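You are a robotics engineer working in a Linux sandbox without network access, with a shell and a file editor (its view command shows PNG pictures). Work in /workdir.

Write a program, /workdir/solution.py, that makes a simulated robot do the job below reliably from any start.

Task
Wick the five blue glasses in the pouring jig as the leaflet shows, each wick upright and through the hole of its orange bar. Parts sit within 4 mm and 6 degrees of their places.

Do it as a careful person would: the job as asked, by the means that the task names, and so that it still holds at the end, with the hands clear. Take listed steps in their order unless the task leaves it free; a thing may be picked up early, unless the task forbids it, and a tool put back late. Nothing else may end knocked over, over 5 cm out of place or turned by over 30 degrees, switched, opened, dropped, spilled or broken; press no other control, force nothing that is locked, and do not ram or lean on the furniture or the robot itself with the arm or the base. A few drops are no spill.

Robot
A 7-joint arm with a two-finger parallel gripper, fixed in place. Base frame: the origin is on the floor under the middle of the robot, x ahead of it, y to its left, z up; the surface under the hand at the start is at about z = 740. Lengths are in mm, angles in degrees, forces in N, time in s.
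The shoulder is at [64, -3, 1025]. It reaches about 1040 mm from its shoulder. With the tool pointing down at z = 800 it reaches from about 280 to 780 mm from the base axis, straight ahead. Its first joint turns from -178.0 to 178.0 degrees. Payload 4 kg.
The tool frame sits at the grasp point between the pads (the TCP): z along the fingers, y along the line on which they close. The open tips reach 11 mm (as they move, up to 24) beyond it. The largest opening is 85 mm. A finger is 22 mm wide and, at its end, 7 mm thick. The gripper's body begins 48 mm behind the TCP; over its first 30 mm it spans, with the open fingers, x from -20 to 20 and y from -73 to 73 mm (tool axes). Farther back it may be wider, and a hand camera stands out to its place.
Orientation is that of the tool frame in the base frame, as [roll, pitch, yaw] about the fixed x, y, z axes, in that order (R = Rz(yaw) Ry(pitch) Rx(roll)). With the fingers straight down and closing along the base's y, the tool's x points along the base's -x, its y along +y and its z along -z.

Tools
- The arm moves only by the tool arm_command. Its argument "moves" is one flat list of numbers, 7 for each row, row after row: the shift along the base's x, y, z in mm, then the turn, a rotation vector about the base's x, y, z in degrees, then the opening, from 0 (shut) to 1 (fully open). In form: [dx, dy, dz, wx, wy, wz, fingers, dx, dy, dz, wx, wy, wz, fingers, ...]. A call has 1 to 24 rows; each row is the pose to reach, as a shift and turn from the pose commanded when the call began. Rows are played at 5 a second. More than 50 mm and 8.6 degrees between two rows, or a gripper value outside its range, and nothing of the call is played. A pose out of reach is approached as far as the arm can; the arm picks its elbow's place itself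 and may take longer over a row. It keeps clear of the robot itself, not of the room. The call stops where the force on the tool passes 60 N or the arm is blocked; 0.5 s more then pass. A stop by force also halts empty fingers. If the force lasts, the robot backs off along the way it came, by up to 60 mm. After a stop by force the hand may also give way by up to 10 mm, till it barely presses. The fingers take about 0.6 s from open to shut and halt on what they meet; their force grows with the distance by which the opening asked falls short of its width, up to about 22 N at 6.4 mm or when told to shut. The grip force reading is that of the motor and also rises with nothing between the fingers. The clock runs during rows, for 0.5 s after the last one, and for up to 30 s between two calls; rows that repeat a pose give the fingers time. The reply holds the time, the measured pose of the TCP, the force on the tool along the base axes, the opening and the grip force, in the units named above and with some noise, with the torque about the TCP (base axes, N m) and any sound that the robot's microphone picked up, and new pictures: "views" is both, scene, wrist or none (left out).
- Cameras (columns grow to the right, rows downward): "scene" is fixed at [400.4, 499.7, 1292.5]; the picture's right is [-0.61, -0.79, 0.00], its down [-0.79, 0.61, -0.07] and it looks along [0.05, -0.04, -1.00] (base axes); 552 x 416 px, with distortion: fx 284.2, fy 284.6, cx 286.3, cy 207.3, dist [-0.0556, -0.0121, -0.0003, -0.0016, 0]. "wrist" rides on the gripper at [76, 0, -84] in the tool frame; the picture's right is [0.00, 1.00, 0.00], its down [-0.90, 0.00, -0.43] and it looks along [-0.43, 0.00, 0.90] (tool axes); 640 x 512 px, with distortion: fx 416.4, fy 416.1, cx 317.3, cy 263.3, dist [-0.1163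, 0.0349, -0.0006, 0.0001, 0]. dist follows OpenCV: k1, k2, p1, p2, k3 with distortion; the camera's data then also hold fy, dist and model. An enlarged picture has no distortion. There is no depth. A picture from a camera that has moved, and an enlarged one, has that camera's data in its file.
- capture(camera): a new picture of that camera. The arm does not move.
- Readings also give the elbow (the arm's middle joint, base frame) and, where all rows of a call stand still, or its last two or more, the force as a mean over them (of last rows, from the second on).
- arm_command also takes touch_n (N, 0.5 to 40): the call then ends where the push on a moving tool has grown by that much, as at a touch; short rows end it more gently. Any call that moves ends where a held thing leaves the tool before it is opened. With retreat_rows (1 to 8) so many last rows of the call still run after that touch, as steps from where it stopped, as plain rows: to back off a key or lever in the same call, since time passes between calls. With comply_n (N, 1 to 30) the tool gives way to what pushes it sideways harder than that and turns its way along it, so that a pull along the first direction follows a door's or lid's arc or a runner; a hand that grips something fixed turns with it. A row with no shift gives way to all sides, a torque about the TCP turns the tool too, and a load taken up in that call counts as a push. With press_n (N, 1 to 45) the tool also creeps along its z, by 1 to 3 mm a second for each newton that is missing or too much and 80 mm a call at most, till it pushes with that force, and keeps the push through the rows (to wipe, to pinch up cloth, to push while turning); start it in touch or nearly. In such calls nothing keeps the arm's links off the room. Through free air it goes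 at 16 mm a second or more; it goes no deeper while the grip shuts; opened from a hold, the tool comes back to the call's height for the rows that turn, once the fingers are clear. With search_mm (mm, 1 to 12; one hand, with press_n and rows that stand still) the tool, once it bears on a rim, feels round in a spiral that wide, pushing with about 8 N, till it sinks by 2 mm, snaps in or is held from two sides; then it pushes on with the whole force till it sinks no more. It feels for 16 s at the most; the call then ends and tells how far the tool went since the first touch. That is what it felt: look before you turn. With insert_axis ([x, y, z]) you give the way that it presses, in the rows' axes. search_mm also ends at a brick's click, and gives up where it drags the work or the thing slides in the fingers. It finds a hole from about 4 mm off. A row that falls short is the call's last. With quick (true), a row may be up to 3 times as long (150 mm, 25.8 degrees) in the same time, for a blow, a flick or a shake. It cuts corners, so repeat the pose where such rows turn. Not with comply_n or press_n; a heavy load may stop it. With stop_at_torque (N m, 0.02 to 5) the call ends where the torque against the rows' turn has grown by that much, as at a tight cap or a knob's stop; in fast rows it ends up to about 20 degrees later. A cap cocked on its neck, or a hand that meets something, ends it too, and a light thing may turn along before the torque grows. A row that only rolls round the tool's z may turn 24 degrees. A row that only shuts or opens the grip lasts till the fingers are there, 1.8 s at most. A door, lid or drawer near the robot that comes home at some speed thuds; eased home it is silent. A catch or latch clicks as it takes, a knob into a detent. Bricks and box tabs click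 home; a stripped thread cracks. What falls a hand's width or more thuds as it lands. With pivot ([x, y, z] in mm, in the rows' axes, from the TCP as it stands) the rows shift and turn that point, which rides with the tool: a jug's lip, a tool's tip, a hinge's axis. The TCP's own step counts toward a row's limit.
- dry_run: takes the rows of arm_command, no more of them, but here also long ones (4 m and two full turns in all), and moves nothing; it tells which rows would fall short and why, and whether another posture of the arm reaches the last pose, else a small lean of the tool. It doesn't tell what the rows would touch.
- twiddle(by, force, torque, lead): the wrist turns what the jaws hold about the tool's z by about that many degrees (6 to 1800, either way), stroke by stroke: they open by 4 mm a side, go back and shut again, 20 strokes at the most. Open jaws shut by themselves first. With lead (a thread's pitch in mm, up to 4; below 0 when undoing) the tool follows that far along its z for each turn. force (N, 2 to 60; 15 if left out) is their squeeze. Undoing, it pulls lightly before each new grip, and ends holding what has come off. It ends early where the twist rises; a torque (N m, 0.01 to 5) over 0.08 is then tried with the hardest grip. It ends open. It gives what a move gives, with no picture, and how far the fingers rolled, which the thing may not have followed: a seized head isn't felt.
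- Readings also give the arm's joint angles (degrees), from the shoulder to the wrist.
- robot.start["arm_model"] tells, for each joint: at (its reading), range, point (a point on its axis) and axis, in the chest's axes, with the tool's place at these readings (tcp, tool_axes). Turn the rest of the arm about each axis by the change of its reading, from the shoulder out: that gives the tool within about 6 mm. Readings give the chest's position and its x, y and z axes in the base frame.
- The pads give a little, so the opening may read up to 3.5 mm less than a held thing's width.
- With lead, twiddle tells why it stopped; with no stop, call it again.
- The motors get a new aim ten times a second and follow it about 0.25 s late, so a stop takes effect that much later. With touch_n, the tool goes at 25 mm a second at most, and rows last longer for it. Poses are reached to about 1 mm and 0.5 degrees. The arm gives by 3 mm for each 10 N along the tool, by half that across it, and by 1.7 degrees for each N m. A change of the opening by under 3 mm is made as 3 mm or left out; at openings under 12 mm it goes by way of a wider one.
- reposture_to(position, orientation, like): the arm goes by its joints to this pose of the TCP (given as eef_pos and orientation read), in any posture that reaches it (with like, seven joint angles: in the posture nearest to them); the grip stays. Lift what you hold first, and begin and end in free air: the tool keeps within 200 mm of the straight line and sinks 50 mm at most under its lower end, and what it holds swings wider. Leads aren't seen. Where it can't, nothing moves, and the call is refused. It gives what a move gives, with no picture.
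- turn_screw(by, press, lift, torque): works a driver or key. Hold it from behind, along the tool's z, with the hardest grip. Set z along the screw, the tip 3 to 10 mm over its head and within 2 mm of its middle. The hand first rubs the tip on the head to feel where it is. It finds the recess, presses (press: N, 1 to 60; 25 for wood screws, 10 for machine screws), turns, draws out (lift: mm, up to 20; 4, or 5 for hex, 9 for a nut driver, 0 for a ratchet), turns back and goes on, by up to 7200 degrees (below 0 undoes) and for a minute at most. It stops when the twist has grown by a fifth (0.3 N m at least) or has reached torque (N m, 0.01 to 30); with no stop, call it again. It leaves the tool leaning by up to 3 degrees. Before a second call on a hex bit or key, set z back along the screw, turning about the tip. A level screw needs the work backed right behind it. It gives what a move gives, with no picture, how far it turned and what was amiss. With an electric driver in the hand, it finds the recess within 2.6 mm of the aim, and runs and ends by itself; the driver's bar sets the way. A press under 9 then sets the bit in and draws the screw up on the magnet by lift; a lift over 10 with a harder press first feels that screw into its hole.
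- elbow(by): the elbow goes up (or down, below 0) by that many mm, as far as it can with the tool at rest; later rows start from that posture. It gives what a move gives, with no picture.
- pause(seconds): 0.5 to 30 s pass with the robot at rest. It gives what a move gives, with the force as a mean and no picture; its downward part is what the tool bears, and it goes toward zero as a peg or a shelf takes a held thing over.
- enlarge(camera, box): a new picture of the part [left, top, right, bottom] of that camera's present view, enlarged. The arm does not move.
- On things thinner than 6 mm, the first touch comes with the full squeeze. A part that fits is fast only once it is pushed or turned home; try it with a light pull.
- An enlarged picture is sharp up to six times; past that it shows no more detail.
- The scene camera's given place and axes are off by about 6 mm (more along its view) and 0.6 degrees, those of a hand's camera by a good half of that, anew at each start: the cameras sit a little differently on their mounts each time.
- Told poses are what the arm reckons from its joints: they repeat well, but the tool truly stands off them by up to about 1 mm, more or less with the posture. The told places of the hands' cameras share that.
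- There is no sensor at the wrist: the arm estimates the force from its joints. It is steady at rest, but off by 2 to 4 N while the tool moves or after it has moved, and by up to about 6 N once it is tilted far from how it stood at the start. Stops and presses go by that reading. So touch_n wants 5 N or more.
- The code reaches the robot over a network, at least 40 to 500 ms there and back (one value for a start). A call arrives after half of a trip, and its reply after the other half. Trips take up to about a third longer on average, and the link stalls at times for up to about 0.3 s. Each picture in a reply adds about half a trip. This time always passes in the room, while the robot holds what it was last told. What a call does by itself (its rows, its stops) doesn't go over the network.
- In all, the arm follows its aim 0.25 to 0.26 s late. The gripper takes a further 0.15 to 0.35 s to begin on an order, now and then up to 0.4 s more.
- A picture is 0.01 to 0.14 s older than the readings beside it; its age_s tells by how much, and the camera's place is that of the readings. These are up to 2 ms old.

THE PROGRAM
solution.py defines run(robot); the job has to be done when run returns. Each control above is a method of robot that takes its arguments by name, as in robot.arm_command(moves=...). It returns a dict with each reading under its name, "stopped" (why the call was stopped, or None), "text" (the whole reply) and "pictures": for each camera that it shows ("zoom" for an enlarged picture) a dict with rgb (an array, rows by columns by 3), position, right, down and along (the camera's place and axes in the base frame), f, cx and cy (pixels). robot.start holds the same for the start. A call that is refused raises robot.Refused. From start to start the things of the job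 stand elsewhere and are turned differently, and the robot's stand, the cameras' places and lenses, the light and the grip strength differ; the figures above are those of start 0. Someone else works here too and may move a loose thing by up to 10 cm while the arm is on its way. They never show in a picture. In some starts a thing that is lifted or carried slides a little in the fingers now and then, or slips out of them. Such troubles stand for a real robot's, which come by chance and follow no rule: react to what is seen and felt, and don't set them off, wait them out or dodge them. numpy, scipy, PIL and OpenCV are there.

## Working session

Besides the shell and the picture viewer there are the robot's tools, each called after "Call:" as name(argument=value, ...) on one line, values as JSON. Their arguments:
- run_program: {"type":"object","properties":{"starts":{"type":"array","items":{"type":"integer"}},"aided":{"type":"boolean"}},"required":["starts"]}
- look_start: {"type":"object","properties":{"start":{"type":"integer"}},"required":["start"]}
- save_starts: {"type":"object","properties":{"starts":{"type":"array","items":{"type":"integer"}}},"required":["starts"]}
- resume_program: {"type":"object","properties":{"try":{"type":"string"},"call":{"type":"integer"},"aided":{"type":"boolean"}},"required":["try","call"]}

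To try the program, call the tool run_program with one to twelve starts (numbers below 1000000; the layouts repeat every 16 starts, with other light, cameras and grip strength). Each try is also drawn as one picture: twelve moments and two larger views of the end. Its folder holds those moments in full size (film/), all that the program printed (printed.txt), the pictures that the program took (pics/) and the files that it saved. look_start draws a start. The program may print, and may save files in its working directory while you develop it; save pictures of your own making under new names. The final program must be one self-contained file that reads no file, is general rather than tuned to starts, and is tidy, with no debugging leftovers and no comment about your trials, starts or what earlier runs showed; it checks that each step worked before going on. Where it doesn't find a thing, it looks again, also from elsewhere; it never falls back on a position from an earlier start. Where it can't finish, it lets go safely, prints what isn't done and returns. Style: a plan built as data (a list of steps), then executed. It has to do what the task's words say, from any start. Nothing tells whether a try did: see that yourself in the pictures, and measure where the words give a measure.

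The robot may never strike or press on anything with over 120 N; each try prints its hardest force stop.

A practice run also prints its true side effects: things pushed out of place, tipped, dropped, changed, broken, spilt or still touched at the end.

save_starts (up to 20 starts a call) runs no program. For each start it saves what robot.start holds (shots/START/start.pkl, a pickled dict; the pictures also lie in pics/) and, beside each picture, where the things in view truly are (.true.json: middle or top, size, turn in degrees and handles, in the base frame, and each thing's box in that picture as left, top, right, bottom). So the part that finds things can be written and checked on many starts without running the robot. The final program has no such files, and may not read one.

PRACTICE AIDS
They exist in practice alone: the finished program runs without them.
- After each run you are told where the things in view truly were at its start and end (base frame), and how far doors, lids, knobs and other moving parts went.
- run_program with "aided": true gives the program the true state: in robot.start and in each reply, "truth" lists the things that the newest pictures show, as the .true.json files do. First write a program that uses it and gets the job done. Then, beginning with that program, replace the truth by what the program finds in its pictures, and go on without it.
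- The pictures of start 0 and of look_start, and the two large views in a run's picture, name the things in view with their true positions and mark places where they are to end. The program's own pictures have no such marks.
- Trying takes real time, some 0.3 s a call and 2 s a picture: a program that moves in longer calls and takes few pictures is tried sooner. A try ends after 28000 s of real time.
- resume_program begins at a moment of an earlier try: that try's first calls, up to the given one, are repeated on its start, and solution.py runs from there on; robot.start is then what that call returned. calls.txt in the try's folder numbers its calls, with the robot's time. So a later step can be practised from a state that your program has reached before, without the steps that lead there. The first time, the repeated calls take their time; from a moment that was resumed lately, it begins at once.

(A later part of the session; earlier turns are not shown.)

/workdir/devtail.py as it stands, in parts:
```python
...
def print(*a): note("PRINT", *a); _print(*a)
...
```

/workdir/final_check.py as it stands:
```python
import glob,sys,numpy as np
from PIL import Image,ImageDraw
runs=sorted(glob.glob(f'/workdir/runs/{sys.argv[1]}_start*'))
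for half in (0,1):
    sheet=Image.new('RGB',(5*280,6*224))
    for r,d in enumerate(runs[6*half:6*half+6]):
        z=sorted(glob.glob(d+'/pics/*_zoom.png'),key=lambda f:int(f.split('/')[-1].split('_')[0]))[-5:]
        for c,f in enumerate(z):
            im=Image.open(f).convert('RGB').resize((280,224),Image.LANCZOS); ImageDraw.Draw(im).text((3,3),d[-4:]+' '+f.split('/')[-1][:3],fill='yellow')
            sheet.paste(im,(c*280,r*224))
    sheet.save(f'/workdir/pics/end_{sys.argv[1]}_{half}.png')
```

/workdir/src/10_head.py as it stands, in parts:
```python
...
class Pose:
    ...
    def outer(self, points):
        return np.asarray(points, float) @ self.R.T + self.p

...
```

View /workdir/pics/end_022_0.png

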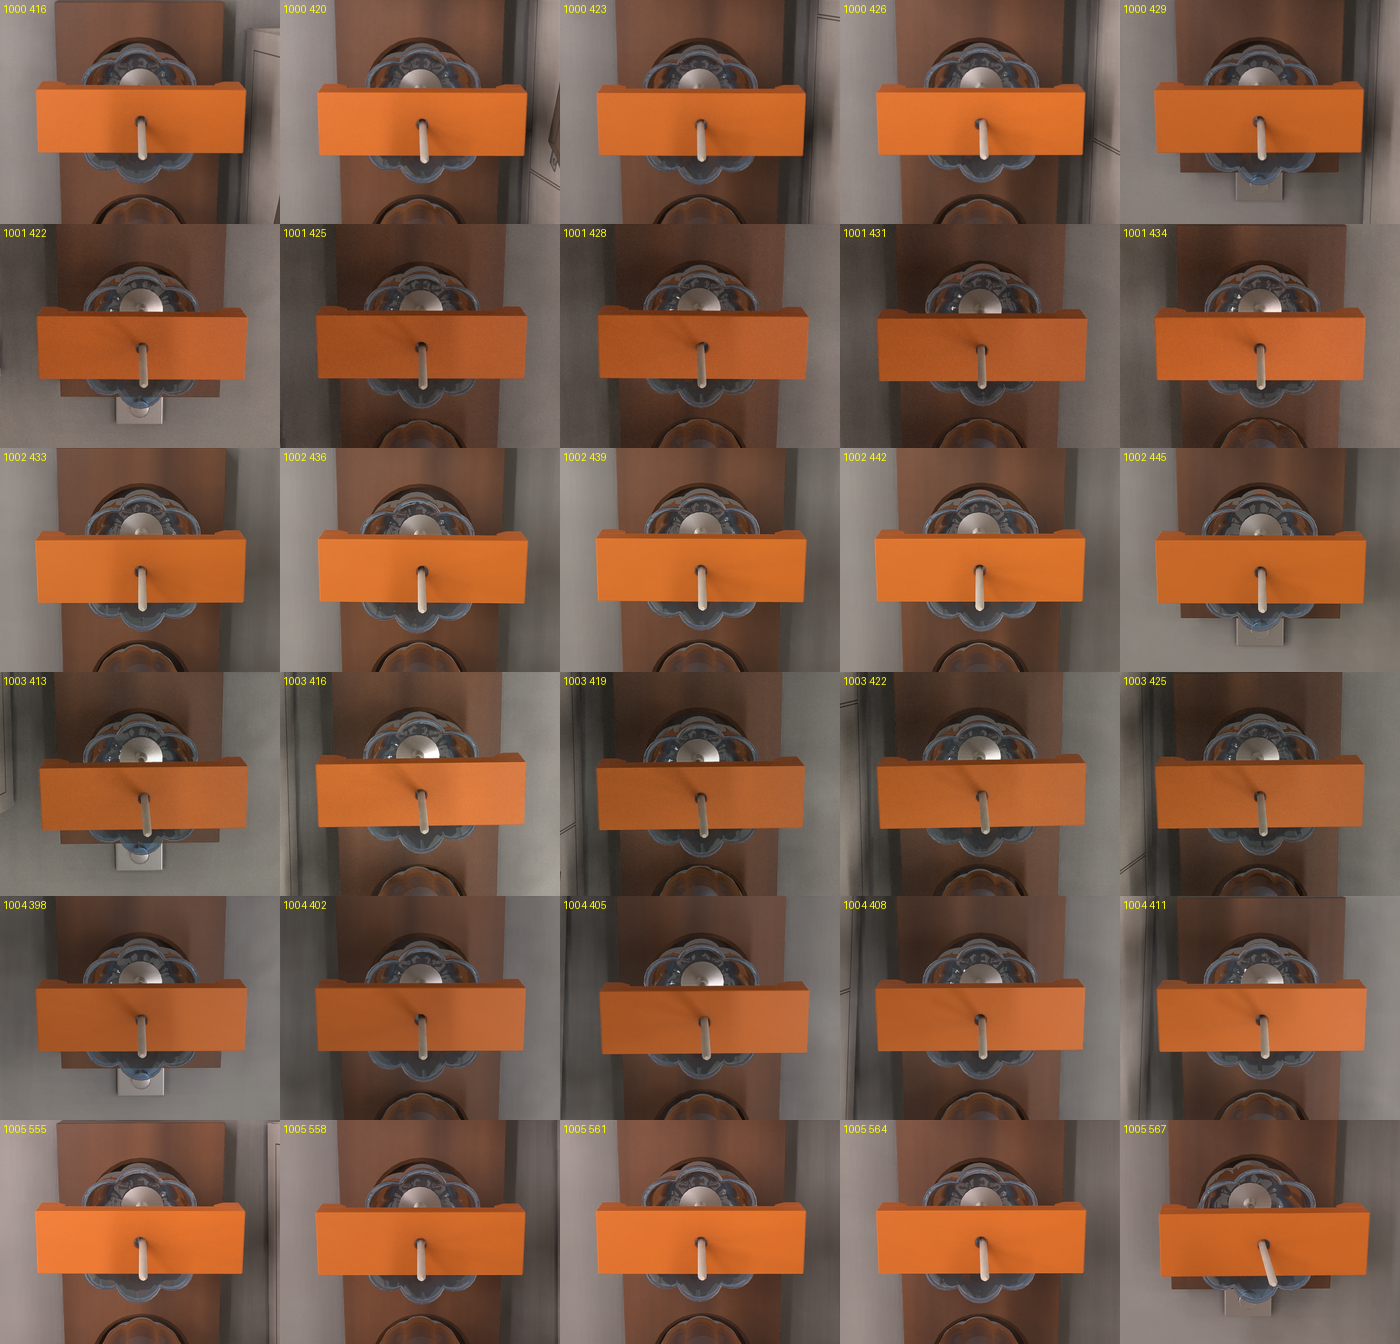

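View /workdir/pics/end_022_1.png

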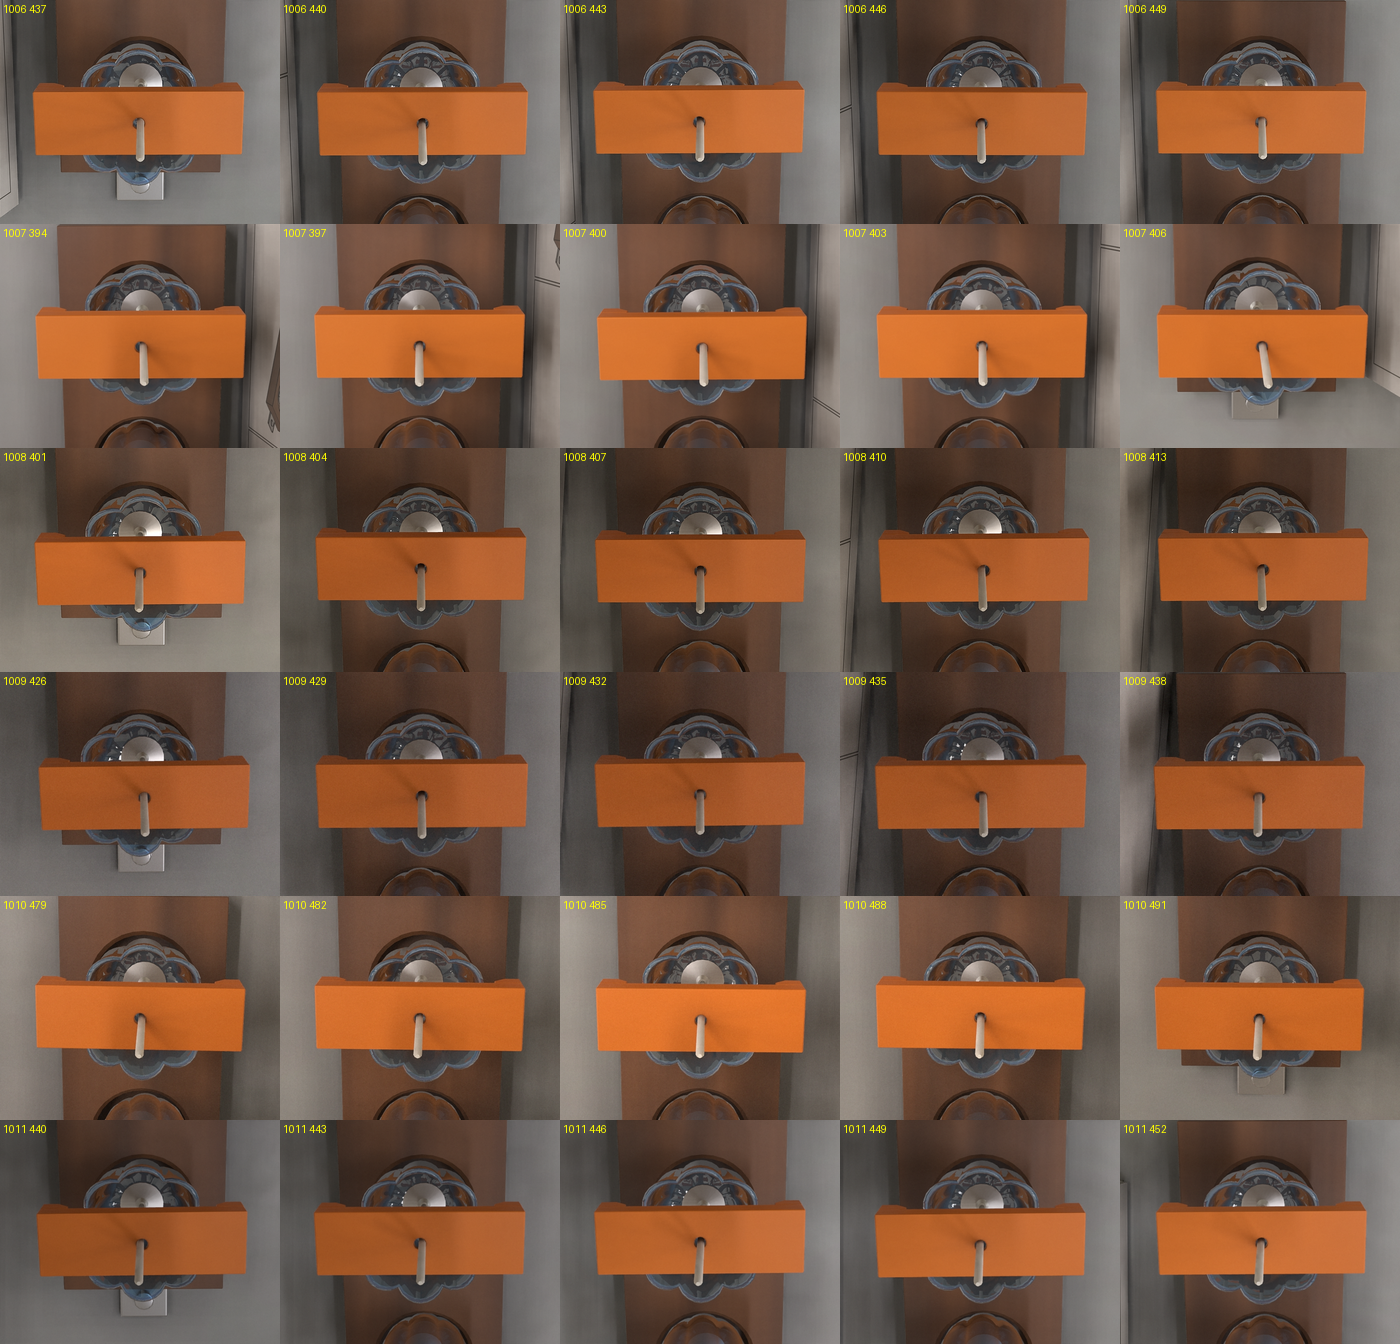

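Call:
run_program(starts=[1012,1013,1014,1015,5044,5061,5078,5095,7104,7123,7146,7165])

```text
start 1012: the program ran to its end; ended at 651 s after 364 calls; force stops 0; side effects: none; picture: runs/023_start1012/film.png
truly, at the start (base frame, mm): blue flower glass middle [238.0, 547.0, 770.0], turned 61.0 degrees; long wick middle [588.0, 50.0, 794.0], turned -45.0 degrees; centring bar middle [202.0, 345.0, 747.0], turned -101.0 degrees; blue flower glass middle [328.0, 588.0, 770.0], turned 111.0 degrees; long wick middle [617.0, 80.0, 794.0], turned -45.0 degrees; centring bar middle [493.0, 118.0, 747.0], turned 131.0 degrees; blue flower glass middle [294.0, 389.0, 770.0], turned -3.0 degrees; long wick middle [647.0, 110.0, 794.0], turned -45.0 degrees; centring bar middle [562.0, 155.0, 747.0], turned 50.0 degrees; blue flower glass middle [117.0, 489.0, 770.0], turned 36.0 degrees; long wick middle [677.0, 140.0, 794.0], turned -45.0 degrees; centring bar middle [643.0, 188.0, 747.0], turned 177.0 degrees; blue flower glass middle [263.0, 631.0, 770.0], turned -140.0 degrees; long wick middle [706.0, 169.0, 794.0], turned -45.0 degrees; centring bar middle [361.0, 301.0, 747.0], turned -1.0 degrees; sealed scent vial middle [-29.0, 636.0, 771.0], turned -45.0 degrees
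truly, at the end (base frame, mm): blue flower glass middle [456.0, 343.0, 776.0], turned 90.0 degrees; long wick middle [562.0, 237.0, 803.0], turned 30.0 degrees; centring bar middle [562.0, 236.0, 807.0], turned 136.0 degrees; blue flower glass middle [403.0, 396.0, 776.0], turned 90.0 degrees; long wick middle [509.0, 289.0, 803.0], turned 0.0 degrees; centring bar middle [456.0, 343.0, 807.0], turned 135.0 degrees; blue flower glass middle [563.0, 237.0, 776.0], turned -135.0 degrees; long wick middle [456.0, 343.0, 803.0], turned 15.0 degrees; centring bar middle [509.0, 289.0, 807.0], turned 135.0 degrees; blue flower glass middle [509.0, 289.0, 776.0], turned 0.0 degrees; long wick middle [403.0, 396.0, 803.0], turned -104.0 degrees; centring bar middle [350.0, 449.0, 807.0], turned 135.0 degrees; blue flower glass middle [349.0, 449.0, 776.0], turned -135.0 degrees; long wick middle [350.0, 449.0, 803.0], turned -120.0 degrees; centring bar middle [403.0, 396.0, 807.0], turned -45.0 degrees; wicking leaflet middle [566.0, 453.0, 883.0], turned -45.0 degrees
Done.

start 1013: the program ran to its end; ended at 680 s after 368 calls; force stops 0; side effects: none; picture: runs/023_start1013/film.png
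truly, at the start (base frame, mm): blue flower glass middle [482.0, 98.0, 770.0], turned -131.0 degrees; centring bar middle [509.0, 26.0, 747.0], turned -78.0 degrees; blue flower glass middle [565.0, 248.0, 770.0], turned 5.0 degrees; centring bar middle [530.0, -57.0, 747.0], turned 148.0 degrees; blue flower glass middle [614.0, 165.0, 770.0], turned 36.0 degrees; centring bar middle [524.0, -173.0, 747.0], turned 156.0 degrees; blue flower glass middle [726.0, 110.0, 770.0], turned -84.0 degrees; centring bar middle [440.0, -200.0, 747.0], turned 126.0 degrees; blue flower glass middle [777.0, 200.0, 770.0], turned -54.0 degrees; long wick middle [669.0, -430.0, 794.0], turned -90.0 degrees; centring bar middle [497.0, -340.0, 747.0], turned 133.0 degrees; matchbox middle [390.0, 410.0, 758.0], turned -90.0 degrees; sealed scent vial middle [480.0, 420.0, 771.0], turned -90.0 degrees; candle tin middle [430.0, 500.0, 760.0], turned -90.0 degrees; tin lid middle [335.0, 500.0, 746.0], turned -90.0 degrees; votive cup middle [525.0, 500.0, 757.0], turned -90.0 degrees
truly, at the end (base frame, mm): blue flower glass middle [615.0, -280.0, 776.0], turned -180.0 degrees; long wick middle [615.0, -280.0, 803.0], turned -150.0 degrees; centring bar middle [615.0, -129.0, 807.0], turned 90.0 degrees; blue flower glass middle [614.0, -129.0, 776.0], turned -180.0 degrees; long wick middle [615.0, -205.0, 803.0], turned 15.0 degrees; centring bar middle [615.0, -55.0, 807.0], turned 90.0 degrees; blue flower glass middle [615.0, -205.0, 776.0], turned 45.0 degrees; long wick middle [615.0, -130.0, 803.0], turned -165.0 degrees; centring bar middle [614.0, 20.0, 807.0], turned 90.0 degrees; blue flower glass middle [614.0, -56.0, 776.0], turned -90.0 degrees; long wick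 middle [615.0, -55.0, 803.0], turned 19.0 degrees; centring bar middle [615.0, -205.0, 807.0], turned -90.0 degrees; blue flower glass middle [615.0, 21.0, 776.0], turned -135.0 degrees; long wick middle [615.0, 21.0, 803.0], turned -162.0 degrees; centring bar middle [614.0, -280.0, 807.0], turned -90.0 degrees; wicking leaflet middle [745.0, -157.0, 883.0], turned -90.0 degrees
Done.

start 1014: the program ran to its end; ended at 809 s after 439 calls; force stops 0; side effects: none; picture: runs/023_start1014/film.png
truly, at the start (base frame, mm): blue flower glass middle [323.0, 568.0, 770.0], turned -111.0 degrees; centring bar middle [402.0, 314.0, 747.0], turned -137.0 degrees; blue flower glass middle [219.0, 448.0, 770.0], turned -128.0 degrees; centring bar middle [508.0, 181.0, 747.0], turned -8.0 degrees; blue flower glass middle [291.0, 351.0, 770.0], turned 63.0 degrees; centring bar middle [583.0, 74.0, 747.0], turned -95.0 degrees; blue flower glass middle [351.0, 459.0, 770.0], turned 121.0 degrees; centring bar middle [360.0, 241.0, 747.0], turned 99.0 degrees; blue flower glass middle [438.0, 541.0, 770.0], turned -96.0 degrees; centring bar middle [751.0, -104.0, 747.0], turned 157.0 degrees; sealed scent vial middle [78.0, 530.0, 771.0], turned -45.0 degrees; matchbox middle [21.0, 460.0, 758.0], turned -45.0 degrees; candle tin middle [-14.0, 552.0, 760.0], turned -45.0 degrees; votive cup middle [53.0, 619.0, 757.0], turned -45.0 degrees; tin lid middle [-81.0, 484.0, 746.0], turned -45.0 degrees; votive candle middle [60.0, 718.0, 765.0], turned -45.0 degrees
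truly, at the end (base frame, mm): blue flower glass middle [456.0, 342.0, 776.0], turned 45.0 degrees; long wick middle [668.0, 131.0, 803.0], turned -120.0 degrees; centring bar middle [616.0, 183.0, 807.0], turned 136.0 degrees; blue flower glass middle [562.0, 237.0, 776.0], turned -134.0 degrees; long wick middle [615.0, 183.0, 803.0], turned 15.0 degrees; centring bar middle [457.0, 343.0, 807.0], turned -45.0 degrees; blue flower glass middle [668.0, 131.0, 776.0], turned 135.0 degrees; long wick middle [563.0, 237.0, 803.0], turned 30.0 degrees; centring bar middle [563.0, 237.0, 807.0], turned -45.0 degrees; blue flower glass middle [615.0, 183.0, 776.0], turned -45.0 degrees; long wick middle [509.0, 290.0, 803.0], turned -147.0 degrees; centring bar middle [668.0, 131.0, 807.0], turned 135.0 degrees; blue flower glass middle [509.0, 290.0, 776.0], turned 90.0 degrees; long wick middle [456.0, 342.0, 803.0], turned 53.0 degrees; centring bar middle [509.0, 290.0, 807.0], turned -45.0 degrees; wicking leaflet middle [647.0, 346.0, 883.0], turned -42.0 degrees
bar at seat 5: the fingers did not close on the bar
Done.

start 1015: the program ran to its end; ended at 829 s after 408 calls; force stops 0; side effects: none; picture: runs/023_start1015/film.png
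truly, at the start (base frame, mm): blue flower glass middle [164.0, 540.0, 770.0], turned -105.0 degrees; long wick middle [658.0, 121.0, 794.0], turned -45.0 degrees; centring bar middle [372.0, 412.0, 747.0], turned -6.0 degrees; blue flower glass middle [286.0, 597.0, 770.0], turned -141.0 degrees; long wick middle [688.0, 151.0, 794.0], turned -45.0 degrees; centring bar middle [583.0, 201.0, 747.0], turned -161.0 degrees; blue flower glass middle [152.0, 661.0, 770.0], turned -137.0 degrees; long wick middle [718.0, 181.0, 794.0], turned -45.0 degrees; centring bar middle [306.0, 511.0, 747.0], turned -22.0 degrees; blue flower glass middle [323.0, 668.0, 770.0], turned 117.0 degrees; long wick middle [747.0, 210.0, 794.0], turned -45.0 degrees; centring bar middle [506.0, 299.0, 747.0], turned -26.0 degrees; blue flower glass middle [401.0, 769.0, 770.0], turned 168.0 degrees; long wick middle [777.0, 240.0, 794.0], turned -45.0 degrees; centring bar middle [709.0, 76.0, 747.0], turned 150.0 degrees; matchbox middle [-14.0, 636.0, 758.0], turned -45.0 degrees
truly, at the end (base frame, mm): blue flower glass middle [634.0, 308.0, 776.0], turned 90.0 degrees; long wick middle [633.0, 308.0, 803.0], turned -75.0 degrees; centring bar middle [580.0, 361.0, 807.0], turned -44.0 degrees; blue flower glass middle [580.0, 361.0, 776.0], turned 90.0 degrees; long wick middle [580.0, 360.0, 803.0], turned 44.0 degrees; centring bar middle [527.0, 414.0, 807.0], turned 134.0 degrees; blue flower glass middle [527.0, 414.0, 776.0], turned 180.0 degrees; long wick middle [526.0, 414.0, 803.0], turned -138.0 degrees; centring bar middle [633.0, 308.0, 807.0], turned -45.0 degrees; blue flower glass middle [474.0, 467.0, 776.0], turned 180.0 degrees; long wick middle [474.0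, 467.0, 803.0], turned -87.0 degrees; centring bar middle [420.0, 520.0, 807.0], turned -45.0 degrees; blue flower glass middle [420.0, 520.0, 776.0], turned 135.0 degrees; long wick middle [421.0, 519.0, 803.0], turned -126.0 degrees; centring bar middle [473.0, 467.0, 807.0], turned 135.0 degrees; wicking leaflet middle [577.0, 539.0, 883.0], turned -45.0 degrees
Done.

start 5044: the program ran to its end; ended at 701 s after 367 calls; force stops 0; side effects: none; picture: runs/023_start5044/film.png
truly, at the start (base frame, mm): blue flower glass middle [238.0, 547.0, 770.0], turned 61.0 degrees; long wick middle [588.0, 50.0, 794.0], turned -45.0 degrees; centring bar middle [202.0, 345.0, 747.0], turned -101.0 degrees; blue flower glass middle [328.0, 588.0, 770.0], turned 111.0 degrees; long wick middle [617.0, 80.0, 794.0], turned -45.0 degrees; centring bar middle [493.0, 118.0, 747.0], turned 131.0 degrees; blue flower glass middle [294.0, 389.0, 770.0], turned -3.0 degrees; long wick middle [647.0, 110.0, 794.0], turned -45.0 degrees; centring bar middle [562.0, 155.0, 747.0], turned 50.0 degrees; blue flower glass middle [117.0, 489.0, 770.0], turned 36.0 degrees; long wick middle [677.0, 140.0, 794.0], turned -45.0 degrees; centring bar middle [643.0, 188.0, 747.0], turned 177.0 degrees; blue flower glass middle [263.0, 631.0, 770.0], turned -140.0 degrees; long wick middle [706.0, 169.0, 794.0], turned -45.0 degrees; centring bar middle [361.0, 301.0, 747.0], turned -1.0 degrees; wicking leaflet middle [566.0, 453.0, 883.0], turned -45.0 degrees
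truly, at the end (base frame, mm): blue flower glass middle [456.0, 344.0, 776.0], turned -45.0 degrees; long wick middle [562.0, 238.0, 803.0], turned 30.0 degrees; centring bar middle [562.0, 237.0, 807.0], turned 135.0 degrees; blue flower glass middle [402.0, 397.0, 776.0], turned 90.0 degrees; long wick middle [509.0, 290.0, 803.0], turned 12.0 degrees; centring bar middle [456.0, 344.0, 807.0], turned 135.0 degrees; blue flower glass middle [562.0, 238.0, 776.0], turned -135.0 degrees; long wick middle [456.0, 343.0, 803.0], turned -150.0 degrees; centring bar middle [508.0, 290.0, 807.0], turned 135.0 degrees; blue flower glass middle [509.0, 289.0, 776.0], turned -135.0 degrees; long wick middle [403.0, 396.0, 803.0], turned -135.0 degrees; centring bar middle [350.0, 449.0, 807.0], turned 135.0 degrees; blue flower glass middle [350.0, 449.0, 776.0], turned -135.0 degrees; long wick middle [349.0, 449.0, 803.0], turned -60.0 degrees; centring bar middle [402.0, 396.0, 807.0], turned -45.0 degrees; wicking leaflet middle [566.0, 453.0, 883.0], turned -45.0 degrees
Done.

start 5061: the program ran to its end; ended at 660 s after 383 calls; force stops 0; side effects: none; picture: runs/023_start5061/film.png
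truly, at the start (base frame, mm): blue flower glass middle [482.0, 98.0, 770.0], turned -131.0 degrees; long wick middle [501.0, -430.0, 794.0], turned -90.0 degrees; centring bar middle [509.0, 26.0, 747.0], turned -78.0 degrees; blue flower glass middle [565.0, 248.0, 770.0], turned 5.0 degrees; long wick middle [543.0, -430.0, 794.0], turned -90.0 degrees; centring bar middle [530.0, -57.0, 747.0], turned 148.0 degrees; blue flower glass middle [614.0, 165.0, 770.0], turned 36.0 degrees; long wick middle [585.0, -430.0, 794.0], turned -90.0 degrees; centring bar middle [524.0, -173.0, 747.0], turned 156.0 degrees; blue flower glass middle [726.0, 110.0, 770.0], turned -84.0 degrees; long wick middle [627.0, -430.0, 794.0], turned -90.0 degrees; centring bar middle [440.0, -200.0, 747.0], turned 126.0 degrees; blue flower glass middle [777.0, 200.0, 770.0], turned -54.0 degrees; long wick middle [669.0, -430.0, 794.0], turned -90.0 degrees; centring bar middle [497.0, -340.0, 747.0], turned 133.0 degrees; wicking leaflet middle [745.0, -157.0, 883.0], turned -90.0 degrees
truly, at the end (base frame, mm): blue flower glass middle [615.0, -280.0, 776.0], turned -180.0 degrees; long wick middle [615.0, -280.0, 803.0], turned 165.0 degrees; centring bar middle [616.0, -130.0, 807.0], turned -90.0 degrees; blue flower glass middle [615.0, -130.0, 776.0], turned 180.0 degrees; long wick middle [615.0, -204.0, 803.0], turned 30.0 degrees; centring bar middle [615.0, -55.0, 807.0], turned 90.0 degrees; blue flower glass middle [615.0, -205.0, 776.0], turned -135.0 degrees; long wick middle [615.0, -130.0, 803.0], turned 175.0 degrees; centring bar middle [615.0, 20.0, 807.0], turned 90.0 degrees; blue flower glass middle [614.0, -56.0, 776.0], turned -90.0 degrees; long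 wick middle [615.0, -55.0, 803.0], turned 18.0 degrees; centring bar middle [615.0, -205.0, 807.0], turned -90.0 degrees; blue flower glass middle [615.0, 20.0, 776.0], turned -135.0 degrees; long wick middle [615.0, 20.0, 803.0], turned 11.0 degrees; centring bar middle [615.0, -279.0, 807.0], turned -90.0 degrees; wicking leaflet middle [745.0, -157.0, 883.0], turned -90.0 degrees
Done.

start 5078: the program ran to its end; ended at 831 s after 434 calls; force stops 0; side effects: none; picture: runs/023_start5078/film.png
truly, at the start (base frame, mm): blue flower glass middle [323.0, 568.0, 770.0], turned -111.0 degrees; long wick middle [694.0, -56.0, 794.0], turned -45.0 degrees; centring bar middle [402.0, 314.0, 747.0], turned -137.0 degrees; blue flower glass middle [218.0, 448.0, 770.0], turned -128.0 degrees; long wick middle [723.0, -26.0, 794.0], turned -45.0 degrees; centring bar middle [508.0, 182.0, 747.0], turned -8.0 degrees; blue flower glass middle [290.0, 351.0, 770.0], turned 63.0 degrees; centring bar middle [583.0, 74.0, 747.0], turned -95.0 degrees; blue flower glass middle [351.0, 459.0, 770.0], turned 121.0 degrees; long wick middle [783.0, 34.0, 794.0], turned -45.0 degrees; centring bar middle [360.0, 241.0, 747.0], turned 99.0 degrees; blue flower glass middle [437.0, 541.0, 770.0], turned -96.0 degrees; long wick middle [812.0, 63.0, 794.0], turned -45.0 degrees; centring bar middle [751.0, -104.0, 747.0], turned 157.0 degrees; wicking leaflet middle [646.0, 346.0, 883.0], turned -42.0 degrees
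truly, at the end (base frame, mm): blue flower glass middle [457.0, 343.0, 776.0], turned 45.0 degrees; long wick middle [668.0, 131.0, 803.0], turned -60.0 degrees; centring bar middle [615.0, 184.0, 807.0], turned 135.0 degrees; blue flower glass middle [616.0, 183.0, 776.0], turned 45.0 degrees; long wick middle [615.0, 184.0, 803.0], turned -106.0 degrees; centring bar middle [455.0, 343.0, 807.0], turned -45.0 degrees; blue flower glass middle [668.0, 131.0, 776.0], turned 135.0 degrees; long wick middle [562.0, 237.0, 803.0], turned 49.0 degrees; centring bar middle [561.0, 237.0, 807.0], turned -45.0 degrees; blue flower glass middle [562.0, 236.0, 776.0], turned -90.0 degrees; long wick middle [509.0, 290.0, 803.0], turned -146.0 degrees; centring bar middle [669.0, 132.0, 807.0], turned 135.0 degrees; blue flower glass middle [508.0, 290.0, 776.0], turned 90.0 degrees; long wick middle [454.0, 342.0, 803.0], turned 55.0 degrees; centring bar middle [509.0, 290.0, 807.0], turned -45.0 degrees; wicking leaflet middle [646.0, 346.0, 883.0], turned -42.0 degrees
glass at seat 4: the fingers did not close on the glass
Done.

start 5095: the program ran to its end; ended at 840 s after 416 calls; force stops 0; side effects: none; picture: runs/023_start5095/film.png
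truly, at the start (base frame, mm): blue flower glass middle [164.0, 540.0, 770.0], turned -105.0 degrees; long wick middle [658.0, 121.0, 794.0], turned -45.0 degrees; centring bar middle [372.0, 412.0, 747.0], turned -6.0 degrees; blue flower glass middle [287.0, 597.0, 770.0], turned -141.0 degrees; long wick middle [688.0, 151.0, 794.0], turned -45.0 degrees; centring bar middle [583.0, 201.0, 747.0], turned -161.0 degrees; blue flower glass middle [153.0, 661.0, 770.0], turned -137.0 degrees; long wick middle [718.0, 180.0, 794.0], turned -45.0 degrees; centring bar middle [306.0, 510.0, 747.0], turned -22.0 degrees; blue flower glass middle [324.0, 668.0, 770.0], turned 117.0 degrees; long wick middle [747.0, 210.0, 794.0], turned -45.0 degrees; centring bar middle [506.0, 299.0, 747.0], turned -26.0 degrees; blue flower glass middle [401.0, 769.0, 770.0], turned 168.0 degrees; long wick middle [777.0, 240.0, 794.0], turned -45.0 degrees; centring bar middle [709.0, 75.0, 747.0], turned 150.0 degrees; wicking leaflet middle [577.0, 539.0, 883.0], turned -45.0 degrees
truly, at the end (base frame, mm): blue flower glass middle [634.0, 308.0, 776.0], turned 90.0 degrees; long wick middle [633.0, 307.0, 803.0], turned 75.0 degrees; centring bar middle [580.0, 361.0, 807.0], turned -45.0 degrees; blue flower glass middle [580.0, 361.0, 776.0], turned 90.0 degrees; long wick middle [580.0, 362.0, 803.0], turned -105.0 degrees; centring bar middle [527.0, 413.0, 807.0], turned -45.0 degrees; blue flower glass middle [527.0, 415.0, 776.0], turned 180.0 degrees; long wick middle [526.0, 414.0, 803.0], turned -102.0 degrees; centring bar middle [633.0, 307.0, 807.0], turned -46.0 degrees; blue flower glass middle [474.0, 466.0, 776.0], turned 180.0 degrees; long wick middle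 [474.0, 467.0, 803.0], turned 33.0 degrees; centring bar middle [421.0, 519.0, 807.0], turned -45.0 degrees; blue flower glass middle [422.0, 519.0, 776.0], turned 135.0 degrees; long wick middle [421.0, 519.0, 803.0], turned -39.0 degrees; centring bar middle [474.0, 467.0, 807.0], turned 135.0 degrees; wicking leaflet middle [577.0, 539.0, 883.0], turned -45.0 degrees
Done.

start 7104: the program ran to its end; ended at 757 s after 368 calls; force stops 0; side effects: none; picture: runs/023_start7104/film.png
truly, at the start (base frame, mm): blue flower glass middle [264.0, 460.0, 770.0], turned -159.0 degrees; long wick middle [623.0, 86.0, 794.0], turned -45.0 degrees; centring bar middle [329.0, 612.0, 747.0], turned 145.0 degrees; blue flower glass middle [146.0, 546.0, 770.0], turned -148.0 degrees; long wick middle [653.0, 116.0, 794.0], turned -45.0 degrees; centring bar middle [284.0, 366.0, 747.0], turned 162.0 degrees; blue flower glass middle [224.0, 705.0, 770.0], turned -52.0 degrees; long wick middle [682.0, 145.0, 794.0], turned -45.0 degrees; centring bar middle [526.0, 166.0, 747.0], turned 113.0 degrees; blue flower glass middle [219.0, 592.0, 770.0], turned 70.0 degrees; long wick middle [712.0, 175.0, 794.0], turned -45.0 degrees; centring bar middle [461.0, 320.0, 747.0], turned 29.0 degrees; blue flower glass middle [369.0, 716.0, 770.0], turned 21.0 degrees; long wick middle [742.0, 205.0, 794.0], turned -45.0 degrees; centring bar middle [744.0, 89.0, 747.0], turned 85.0 degrees; matchbox middle [-50.0, 601.0, 758.0], turned -45.0 degrees
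truly, at the end (base frame, mm): blue flower glass middle [598.0, 273.0, 776.0], turned 135.0 degrees; long wick middle [598.0, 273.0, 803.0], turned 180.0 degrees; centring bar middle [492.0, 380.0, 807.0], turned 135.0 degrees; blue flower glass middle [491.0, 379.0, 776.0], turned -180.0 degrees; long wick middle [544.0, 326.0, 803.0], turned -105.0 degrees; centring bar middle [544.0, 326.0, 807.0], turned 135.0 degrees; blue flower glass middle [437.0, 431.0, 776.0], turned 135.0 degrees; long wick middle [492.0, 379.0, 803.0], turned 45.0 degrees; centring bar middle [598.0, 272.0, 807.0], turned 135.0 degrees; blue flower glass middle [544.0, 326.0, 776.0], turned 45.0 degrees; long wick middle [438.0, 431.0, 803.0], turned -120.0 degrees; centring bar middle [385.0, 484.0, 807.0], turned -45.0 degrees; blue flower glass middle [384.0, 486.0, 776.0], turned 135.0 degrees; long wick middle [385.0, 485.0, 803.0], turned -94.0 degrees; centring bar middle [438.0, 432.0, 807.0], turned -45.0 degrees; wicking leaflet middle [597.0, 468.0, 883.0], turned -51.0 degrees
Done.

start 7123: the program ran to its end; ended at 771 s after 433 calls; force stops 0; side effects: none; picture: runs/023_start7123/film.png
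truly, at the start (base frame, mm): blue flower glass middle [532.0, 108.0, 770.0], turned -117.0 degrees; long wick middle [729.0, -21.0, 794.0], turned -45.0 degrees; centring bar middle [317.0, 492.0, 747.0], turned 18.0 degrees; blue flower glass middle [205.0, 485.0, 770.0], turned -133.0 degrees; long wick middle [759.0, 9.0, 794.0], turned -45.0 degrees; centring bar middle [654.0, 23.0, 747.0], turned 156.0 degrees; blue flower glass middle [395.0, 605.0, 770.0], turned -165.0 degrees; long wick middle [788.0, 39.0, 794.0], turned -45.0 degrees; centring bar middle [482.0, 248.0, 747.0], turned 9.0 degrees; blue flower glass middle [352.0, 287.0, 770.0], turned -25.0 degrees; long wick middle [818.0, 69.0, 794.0], turned -45.0 degrees; centring bar middle [835.0, 189.0, 747.0], turned 159.0 degrees; blue flower glass middle [412.0, 364.0, 770.0], turned 8.0 degrees; long wick middle [848.0, 98.0, 794.0], turned -45.0 degrees; centring bar middle [724.0, 101.0, 747.0], turned -81.0 degrees; sealed scent vial middle [113.0, 566.0, 771.0], turned -45.0 degrees
truly, at the end (base frame, mm): blue flower glass middle [651.0, 219.0, 776.0], turned -135.0 degrees; long wick middle [704.0, 166.0, 803.0], turned -102.0 degrees; centring bar middle [703.0, 165.0, 807.0], turned -45.0 degrees; blue flower glass middle [544.0, 326.0, 776.0], turned -135.0 degrees; long wick middle [650.0, 219.0, 803.0], turned -117.0 degrees; centring bar middle [597.0, 272.0, 807.0], turned -45.0 degrees; blue flower glass middle [491.0, 379.0, 776.0], turned -135.0 degrees; long wick middle [598.0, 273.0, 803.0], turned 37.0 degrees; centring bar middle [651.0, 220.0, 807.0], turned 135.0 degrees; blue flower glass middle [704.0, 166.0, 776.0], turned 45.0 degrees; long wick middle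 [544.0, 326.0, 803.0], turned -53.0 degrees; centring bar middle [491.0, 379.0, 807.0], turned 135.0 degrees; blue flower glass middle [597.0, 273.0, 776.0], turned 180.0 degrees; long wick middle [491.0, 379.0, 803.0], turned 110.0 degrees; centring bar middle [544.0, 327.0, 807.0], turned -45.0 degrees; wicking leaflet middle [671.0, 411.0, 883.0], turned -48.0 degrees
wick at seat 3: the wick slid in the fingers
Done.

start 7146: the program ran to its end; ended at 775 s after 380 calls; force stops 0; side effects: none; picture: runs/023_start7146/film.png
truly, at the start (base frame, mm): blue flower glass middle [404.0, 605.0, 770.0], turned 104.0 degrees; long wick middle [658.0, 50.0, 794.0], turned -45.0 degrees; centring bar middle [488.0, 252.0, 747.0], turned -174.0 degrees; blue flower glass middle [243.0, 434.0, 770.0], turned -59.0 degrees; long wick middle [688.0, 80.0, 794.0], turned -45.0 degrees; centring bar middle [323.0, 332.0, 747.0], turned 45.0 degrees; blue flower glass middle [403.0, 353.0, 770.0], turned -176.0 degrees; long wick middle [718.0, 110.0, 794.0], turned -45.0 degrees; centring bar middle [619.0, 136.0, 747.0], turned -111.0 degrees; blue flower glass middle [282.0, 574.0, 770.0], turned 69.0 degrees; long wick middle [747.0, 140.0, 794.0], turned -45.0 degrees; centring bar middle [710.0, 200.0, 749.0], turned -127.0 degrees; blue flower glass middle [355.0, 509.0, 770.0], turned -10.0 degrees; long wick middle [777.0, 169.0, 794.0], turned -45.0 degrees; centring bar middle [631.0, 7.0, 747.0], turned 68.0 degrees; wicking leaflet middle [637.0, 453.0, 883.0], turned -45.0 degrees
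truly, at the end (base frame, mm): blue flower glass middle [419.0, 449.0, 776.0], turned 135.0 degrees; long wick middle [633.0, 237.0, 803.0], turned -135.0 degrees; centring bar middle [474.0, 395.0, 807.0], turned -45.0 degrees; blue flower glass middle [580.0, 290.0, 776.0], turned -90.0 degrees; long wick middle [579.0, 290.0, 803.0], turned 15.0 degrees; centring bar middle [632.0, 237.0, 807.0], turned -45.0 degrees; blue flower glass middle [631.0, 238.0, 776.0], turned 135.0 degrees; long wick middle [526.0, 343.0, 803.0], turned 42.0 degrees; centring bar middle [579.0, 290.0, 807.0], turned -45.0 degrees; blue flower glass middle [473.0, 396.0, 776.0], turned 45.0 degrees; long wick middle [474.0, 396.0, 803.0], turned -135.0 degrees; centring bar middle [419.0, 449.0, 807.0], turned 135.0 degrees; blue flower glass middle [525.0, 344.0, 776.0], turned 0.0 degrees; long wick middle [419.0, 449.0, 803.0], turned -49.0 degrees; centring bar middle [526.0, 342.0, 807.0], turned -45.0 degrees; wicking leaflet middle [637.0, 453.0, 883.0], turned -45.0 degrees
Done.

start 7165: the program ran to its end; ended at 729 s after 410 calls; force stops 0; side effects: none; picture: runs/023_start7165/film.png
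truly, at the start (base frame, mm): blue flower glass middle [291.0, 452.0, 770.0], turned 23.0 degrees; long wick middle [729.0, 50.0, 794.0], turned -45.0 degrees; centring bar middle [421.0, 500.0, 747.0], turned 138.0 degrees; blue flower glass middle [472.0, 243.0, 770.0], turned 24.0 degrees; long wick middle [759.0, 80.0, 794.0], turned -45.0 degrees; centring bar middle [355.0, 379.0, 747.0], turned 146.0 degrees; blue flower glass middle [234.0, 534.0, 770.0], turned -99.0 degrees; long wick middle [788.0, 110.0, 794.0], turned -45.0 degrees; centring bar middle [639.0, 75.0, 747.0], turned -90.0 degrees; blue flower glass middle [415.0, 588.0, 770.0], turned 38.0 degrees; long wick middle [818.0, 140.0, 794.0], turned -45.0 degrees; centring bar middle [448.0, 334.0, 747.0], turned -51.0 degrees; blue flower glass middle [452.0, 706.0, 770.0], turned 10.0 degrees; long wick middle [848.0, 169.0, 794.0], turned -45.0 degrees; centring bar middle [631.0, 199.0, 747.0], turned -66.0 degrees; matchbox middle [56.0, 566.0, 758.0], turned -45.0 degrees
truly, at the end (base frame, mm): blue flower glass middle [650.0, 290.0, 776.0], turned 45.0 degrees; long wick middle [704.0, 237.0, 803.0], turned -104.0 degrees; centring bar middle [597.0, 343.0, 807.0], turned 135.0 degrees; blue flower glass middle [704.0, 237.0, 776.0], turned -135.0 degrees; long wick middle [650.0, 289.0, 803.0], turned 3.0 degrees; centring bar middle [704.0, 238.0, 807.0], turned 135.0 degrees; blue flower glass middle [598.0, 342.0, 776.0], turned 45.0 degrees; long wick middle [598.0, 342.0, 803.0], turned 33.0 degrees; centring bar middle [545.0, 396.0, 807.0], turned -45.0 degrees; blue flower glass middle [544.0, 396.0, 776.0], turned 0.0 degrees; long wick middle [545.0, 396.0, 803.0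], turned -53.0 degrees; centring bar middle [651.0, 290.0, 807.0], turned 135.0 degrees; blue flower glass middle [492.0, 449.0, 776.0], turned -45.0 degrees; long wick middle [492.0, 449.0, 803.0], turned 85.0 degrees; centring bar middle [491.0, 449.0, 807.0], turned 135.0 degrees; wicking leaflet middle [711.0, 433.0, 883.0], turned -42.0 degrees
Done.
```

```bash
cd /workdir && python final_check.py 023
python - <<'E'
import numpy as np
D={
1012:([(456,343,90),(403,396,90),(563,237,-135),(509,289,0),(349,449,-135)],[(562,237),(509,289),(456,343),(403,396),(350,449)],[(562,236,136),(456,343,135),(509,289,135),(350,449,135),(403,396,-45)]),
1013:([(615,-280,-180),(614,-129,-180),(615,-205,45),(614,-56,-90),(615,21,-135)],[(615,-280),(615,-205),(615,-130),(615,-55),(615,21)],[(615,-129,90),(615,-55,90),(614,20,90),(615,-205,-90),(614,-280,-90)]),
1014:([(456,342,45),(562,237,-134),(668,131,135),(615,183,-45),(509,290,90)],[(668,131),(615,183),(563,237),(509,290),(456,342)],[(616,183,136),(457,343,-45),(563,237,-45),(668,131,135),(509,290,-45)]),
1015:([(634,308,90),(580,361,90),(527,414,180),(474,467,180),(420,520,135)],[(633,308),(580,360),(526,414),(474,467),(421,519)],[(580,361,-44),(527,414,134),(633,308,-45),(420,520,-45),(473,467,135)]),
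5044:([(456,344,-45),(402,397,90),(562,238,-135),(509,289,-135),(350,449,-135)],[(562,238),(509,290),(456,343),(403,396),(349,449)],[(562,237,135),(456,344,135),(508,290,135),(350,449,135),(402,396,-45)]),
5061:([(615,-280,-180),(615,-130,180),(615,-205,-135),(614,-56,-90),(615,20,-135)],[(615,-280),(615,-204),(615,-130),(615,-55),(615,20)],[(616,-130,-90),(615,-55,90),(615,20,90),(615,-205,-90),(615,-279,-90)]),
5078:([(457,343,45),(616,183,45),(668,131,135),(562,236,-90),(508,290,90)],[(668,131),(615,184),(562,237),(509,290),(454,342)],[(615,184,135),(455,343,-45),(561,237,-45),(669,132,135),(509,290,-45)]),
5095:([(634,308,90),(580,361,90),(527,415,180),(474,466,180),(422,519,135)],[(633,307),(580,362),(526,414),(474,467),(421,519)],[(580,361,-45),(527,413,-45),(633,307,-46),(421,519,-45),(474,467,135)]),
7104:([(598,273,135),(491,379,-180),(437,431,135),(544,326,45),(384,486,135)],[(598,273),(544,326),(492,379),(438,431),(385,485)],[(492,380,135),(544,326,135),(598,272,135),(385,484,-45),(438,432,-45)]),
7123:([(651,219,-135),(544,326,-135),(491,379,-135),(704,166,45),(597,273,180)],[(704,166),(650,219),(598,273),(544,326),(491,379)],[(703,165,-45),(597,272,-45),(651,220,135),(491,379,135),(544,327,-45)]),
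7146:([(419,449,135),(580,290,-90),(631,238,135),(473,396,45),(525,344,0)],[(633,237),(579,290),(526,343),(474,396),(419,449)],[(474,395,-45),(632,237,-45),(579,290,-45),(419,449,135),(526,342,-45)]),
7165:([(650,290,45),(704,237,-135),(598,342,45),(544,396,0),(492,449,-45)],[(704,237),(650,289),(598,342),(545,396),(492,449)],[(597,343,135),(704,238,135),(545,396,-45),(651,290,135),(491,449,135)]),
}
for s,(g,w,b) in D.items():
    yaw=-90 if s%16==5 else -45
    d=np.array([np.cos(np.radians(yaw)),np.sin(np.radians(yaw))]); n=np.array([-d[1],d[0]])
    g,w,b=[np.array(sorted(x,key=lambda p:np.dot(p[:2],d)),float) for x in (g,w,b)]
    c=np.r_[g[:,:2],w,b[:,:2]].mean(0)
    u,v=np.round(np.array([c@d,c@n])/5)*5
    seats=u*d+v*n+np.outer(np.arange(-150,151,75),d)
    e=[np.linalg.norm(x[:,:2]-seats,axis=1).max() for x in (g,w,b)]
    print(s,'jig off raster %.1f'%np.linalg.norm(c-u*d-v*n),'worst mm',np.round(e,1),'wick-to-bar %.1f'%np.linalg.norm(w-b[:,:2],axis=1).max(),
          'deg',np.abs((g[:,2]+22.5)%45-22.5).max(),np.abs((b[:,2]-yaw+90)%180-90).max())
E
head -5 runs/023_start5078/calls.txt | cut -c1-250; for r in 023_start5078 023_start1014 022_start1006 022_start1009; do echo $r; ls runs/$r/pics/*.png | xargs -n1 basename | tr '\n' ' ' | cut -c1-900; echo; done
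```

```text
1012 jig off raster 0.2 worst mm [1.  0.9 0.9] wick-to-bar 1.0 deg 0.0 1.0
1013 jig off raster 0.3 worst mm [1.4 1.  1. ] wick-to-bar 1.4 deg 0.0 0.0
1014 jig off raster 0.2 worst mm [1.  1.  1.2] wick-to-bar 1.4 deg 1.0 1.0
1015 jig off raster 0.2 worst mm [1.2 0.9 0.8] wick-to-bar 1.4 deg 0.0 1.0
5044 jig off raster 0.5 worst mm [1.5 1.1 1.1] wick-to-bar 1.0 deg 0.0 0.0
5061 jig off raster 0.1 worst mm [1.4 1.  1. ] wick-to-bar 1.0 deg 0.0 0.0
5078 jig off raster 0.3 worst mm [1.2 2.3 1.4] wick-to-bar 1.4 deg 0.0 0.0
5095 jig off raster 0.3 worst mm [1.5 1.4 0.8] wick-to-bar 1.4 deg 0.0 1.0
7104 jig off raster 0.6 worst mm [2.1 0.9 1.8] wick-to-bar 1.0 deg 0.0 0.0
7123 jig off raster 0.4 worst mm [0.9 0.9 1.8] wick-to-bar 1.4 deg 0.0 0.0
7146 jig off raster 0.9 worst mm [2.2 1.7 1.7] wick-to-bar 1.0 deg 0.0 0.0
7165 jig off raster 0.2 worst mm [1.1 1.1 1.2] wick-to-bar 1.4 deg 0.0 0.0
1 2.2 s arm_command
2 4.6 s arm_command
3 6.7 s arm_command
4 9.5 s arm_command
5 9.7 s capture
023_start5078
000_scene.png 000_wrist.png 006_wrist.png 009_wrist.png 011_wrist.png 014_wrist.png 019_wrist.png 025_wrist.png 029_wrist.png 030_zoom.png 036_wrist.png 038_zoom.png 043_wrist.png 044_zoom.png 054_wrist.png 055_zoom.png 061_wrist.png 062_zoom.png 065_wrist.png 066_zoom.png 075_wrist.png 076_zoom.png 080_wrist.png 081_zoom.png 092_wrist.png 094_wrist.png 097_wrist.png 102_wrist.png 103_zoom.png 107_wrist.png 108_zoom.png 114_wrist.png 115_zoom.png 122_wrist.png 123_zoom.png 131_wrist.png 132_zoom.png 134_wrist.png 135_zoom.png 141_wrist.png 142_zoom.png 149_wrist.png 150_zoom.png 158_wrist.png 159_zoom.png 165_wrist.png 166_zoom.png 172_wrist.png 173_zoom.png 177_wrist.png 178_zoom.png 187_wrist.png 188_zoom.png 191_wrist.png 192_zoom.png 197_wrist.png 198_zoom.png 203_wrist.png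 204_zoom.png 212_wrist.png 213_zoom.png 217_wrist.png 218_zoom.png 223_wrist.png 224_zoom.png 227_wrist.png 228

023_start1014
000_scene.png 000_wrist.png 006_wrist.png 009_wrist.png 011_wrist.png 014_wrist.png 018_wrist.png 025_wrist.png 029_wrist.png 030_zoom.png 036_wrist.png 037_zoom.png 040_wrist.png 041_zoom.png 051_wrist.png 052_zoom.png 058_wrist.png 059_zoom.png 062_wrist.png 063_zoom.png 073_wrist.png 074_zoom.png 077_wrist.png 078_zoom.png 084_wrist.png 085_zoom.png 091_wrist.png 092_zoom.png 101_wrist.png 102_zoom.png 105_wrist.png 106_zoom.png 112_wrist.png 113_zoom.png 116_wrist.png 117_zoom.png 125_wrist.png 126_zoom.png 132_wrist.png 133_zoom.png 139_wrist.png 140_zoom.png 144_wrist.png 145_zoom.png 153_wrist.png 154_zoom.png 157_wrist.png 158_zoom.png 163_wrist.png 164_zoom.png 169_wrist.png 170_zoom.png 179_wrist.png 180_zoom.png 183_wrist.png 184_zoom.png 190_wrist.png 191_zoom.png 194_wrist.png 195_zoom.png 204_wrist.png 205_zoom.png 209_wrist.png 210_zoom.png 215_wrist.png 216_zoom.png 220_w

022_start1006
000_scene.png 000_wrist.png 006_wrist.png 009_wrist.png 011_wrist.png 014_wrist.png 018_wrist.png 024_wrist.png 027_wrist.png 028_zoom.png 034_wrist.png 035_zoom.png 039_wrist.png 040_zoom.png 049_wrist.png 050_zoom.png 054_wrist.png 055_zoom.png 060_wrist.png 063_wrist.png 065_wrist.png 069_wrist.png 070_zoom.png 073_wrist.png 074_zoom.png 080_wrist.png 081_zoom.png 087_wrist.png 088_zoom.png 097_wrist.png 098_zoom.png 100_wrist.png 101_zoom.png 107_wrist.png 108_zoom.png 113_wrist.png 114_zoom.png 123_wrist.png 124_zoom.png 127_wrist.png 128_zoom.png 133_wrist.png 134_zoom.png 137_wrist.png 138_zoom.png 146_wrist.png 147_zoom.png 149_wrist.png 150_zoom.png 156_wrist.png 157_zoom.png 159_wrist.png 160_zoom.png 168_wrist.png 169_zoom.png 174_wrist.png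 175_zoom.png 180_wrist.png 181_zoom.png 185_wrist.png 186_zoom.png 194_wrist.png 195_zoom.png 198_wrist.png 199_zoom.png 205_wrist.png 206

022_start1009
000_scene.png 000_wrist.png 006_wrist.png 009_wrist.png 011_wrist.png 014_wrist.png 018_wrist.png 024_wrist.png 028_wrist.png 029_zoom.png 034_wrist.png 037_wrist.png 039_wrist.png 043_wrist.png 044_zoom.png 050_wrist.png 051_zoom.png 058_wrist.png 059_zoom.png 068_wrist.png 069_zoom.png 072_wrist.png 073_zoom.png 079_wrist.png 080_zoom.png 083_wrist.png 084_zoom.png 092_wrist.png 093_zoom.png 096_wrist.png 097_zoom.png 103_wrist.png 104_zoom.png 108_wrist.png 109_zoom.png 117_wrist.png 118_zoom.png 121_wrist.png 122_zoom.png 127_wrist.png 128_zoom.png 134_wrist.png 135_zoom.png 143_wrist.png 144_zoom.png 147_wrist.png 148_zoom.png 153_wrist.png 154_zoom.png 160_wrist.png 161_zoom.png 169_wrist.png 170_zoom.png 175_wrist.png 176_zoom.png 181_wrist.png 182_zoom.png 185_wrist.png 186_zoom.png 194_wrist.png 195_zoom.png 198_wrist.png 199_zoom.png 205_wrist.png 206_zoom.png 209_wrist.png 210
```

```bash
cd /workdir && python - <<'E'
import glob
from PIL import Image,ImageDraw
def files(r): return sorted(glob.glob(f'/workdir/runs/{r}/pics/*.png'))
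def around_survey(r,before=6,after=4):
    f=[x for x in files(r) if int(x.split('/')[-1][:3])>26]
    k=next(i for i in range(len(f)-2) if all('wrist' in x for x in f[i:i+3]))
    return f[max(0,k-before):k+after]
rows=[('023_start5078',around_survey('023_start5078',7,3)),('023_start1014',around_survey('023_start1014',7,3)),('022_start1006',around_survey('022_start1006',2,3)),('022_start1009',around_survey('022_start1009',2,3))]
sheet=Image.new('RGB',(5*300,6*240)); k=0
for r,fs in rows:
    for f in fs:
        im=Image.open(f).convert('RGB').resize((300,240),Image.LANCZOS); ImageDraw.Draw(im).text((3,3),r[-4:]+' '+f.split('/')[-1],fill='yellow')
        sheet.paste(im,((k%5)*300,(k//5)*240)); k+=1
sheet.save('/workdir/pics/mishaps.png')
E
```

```text
(no output)
```

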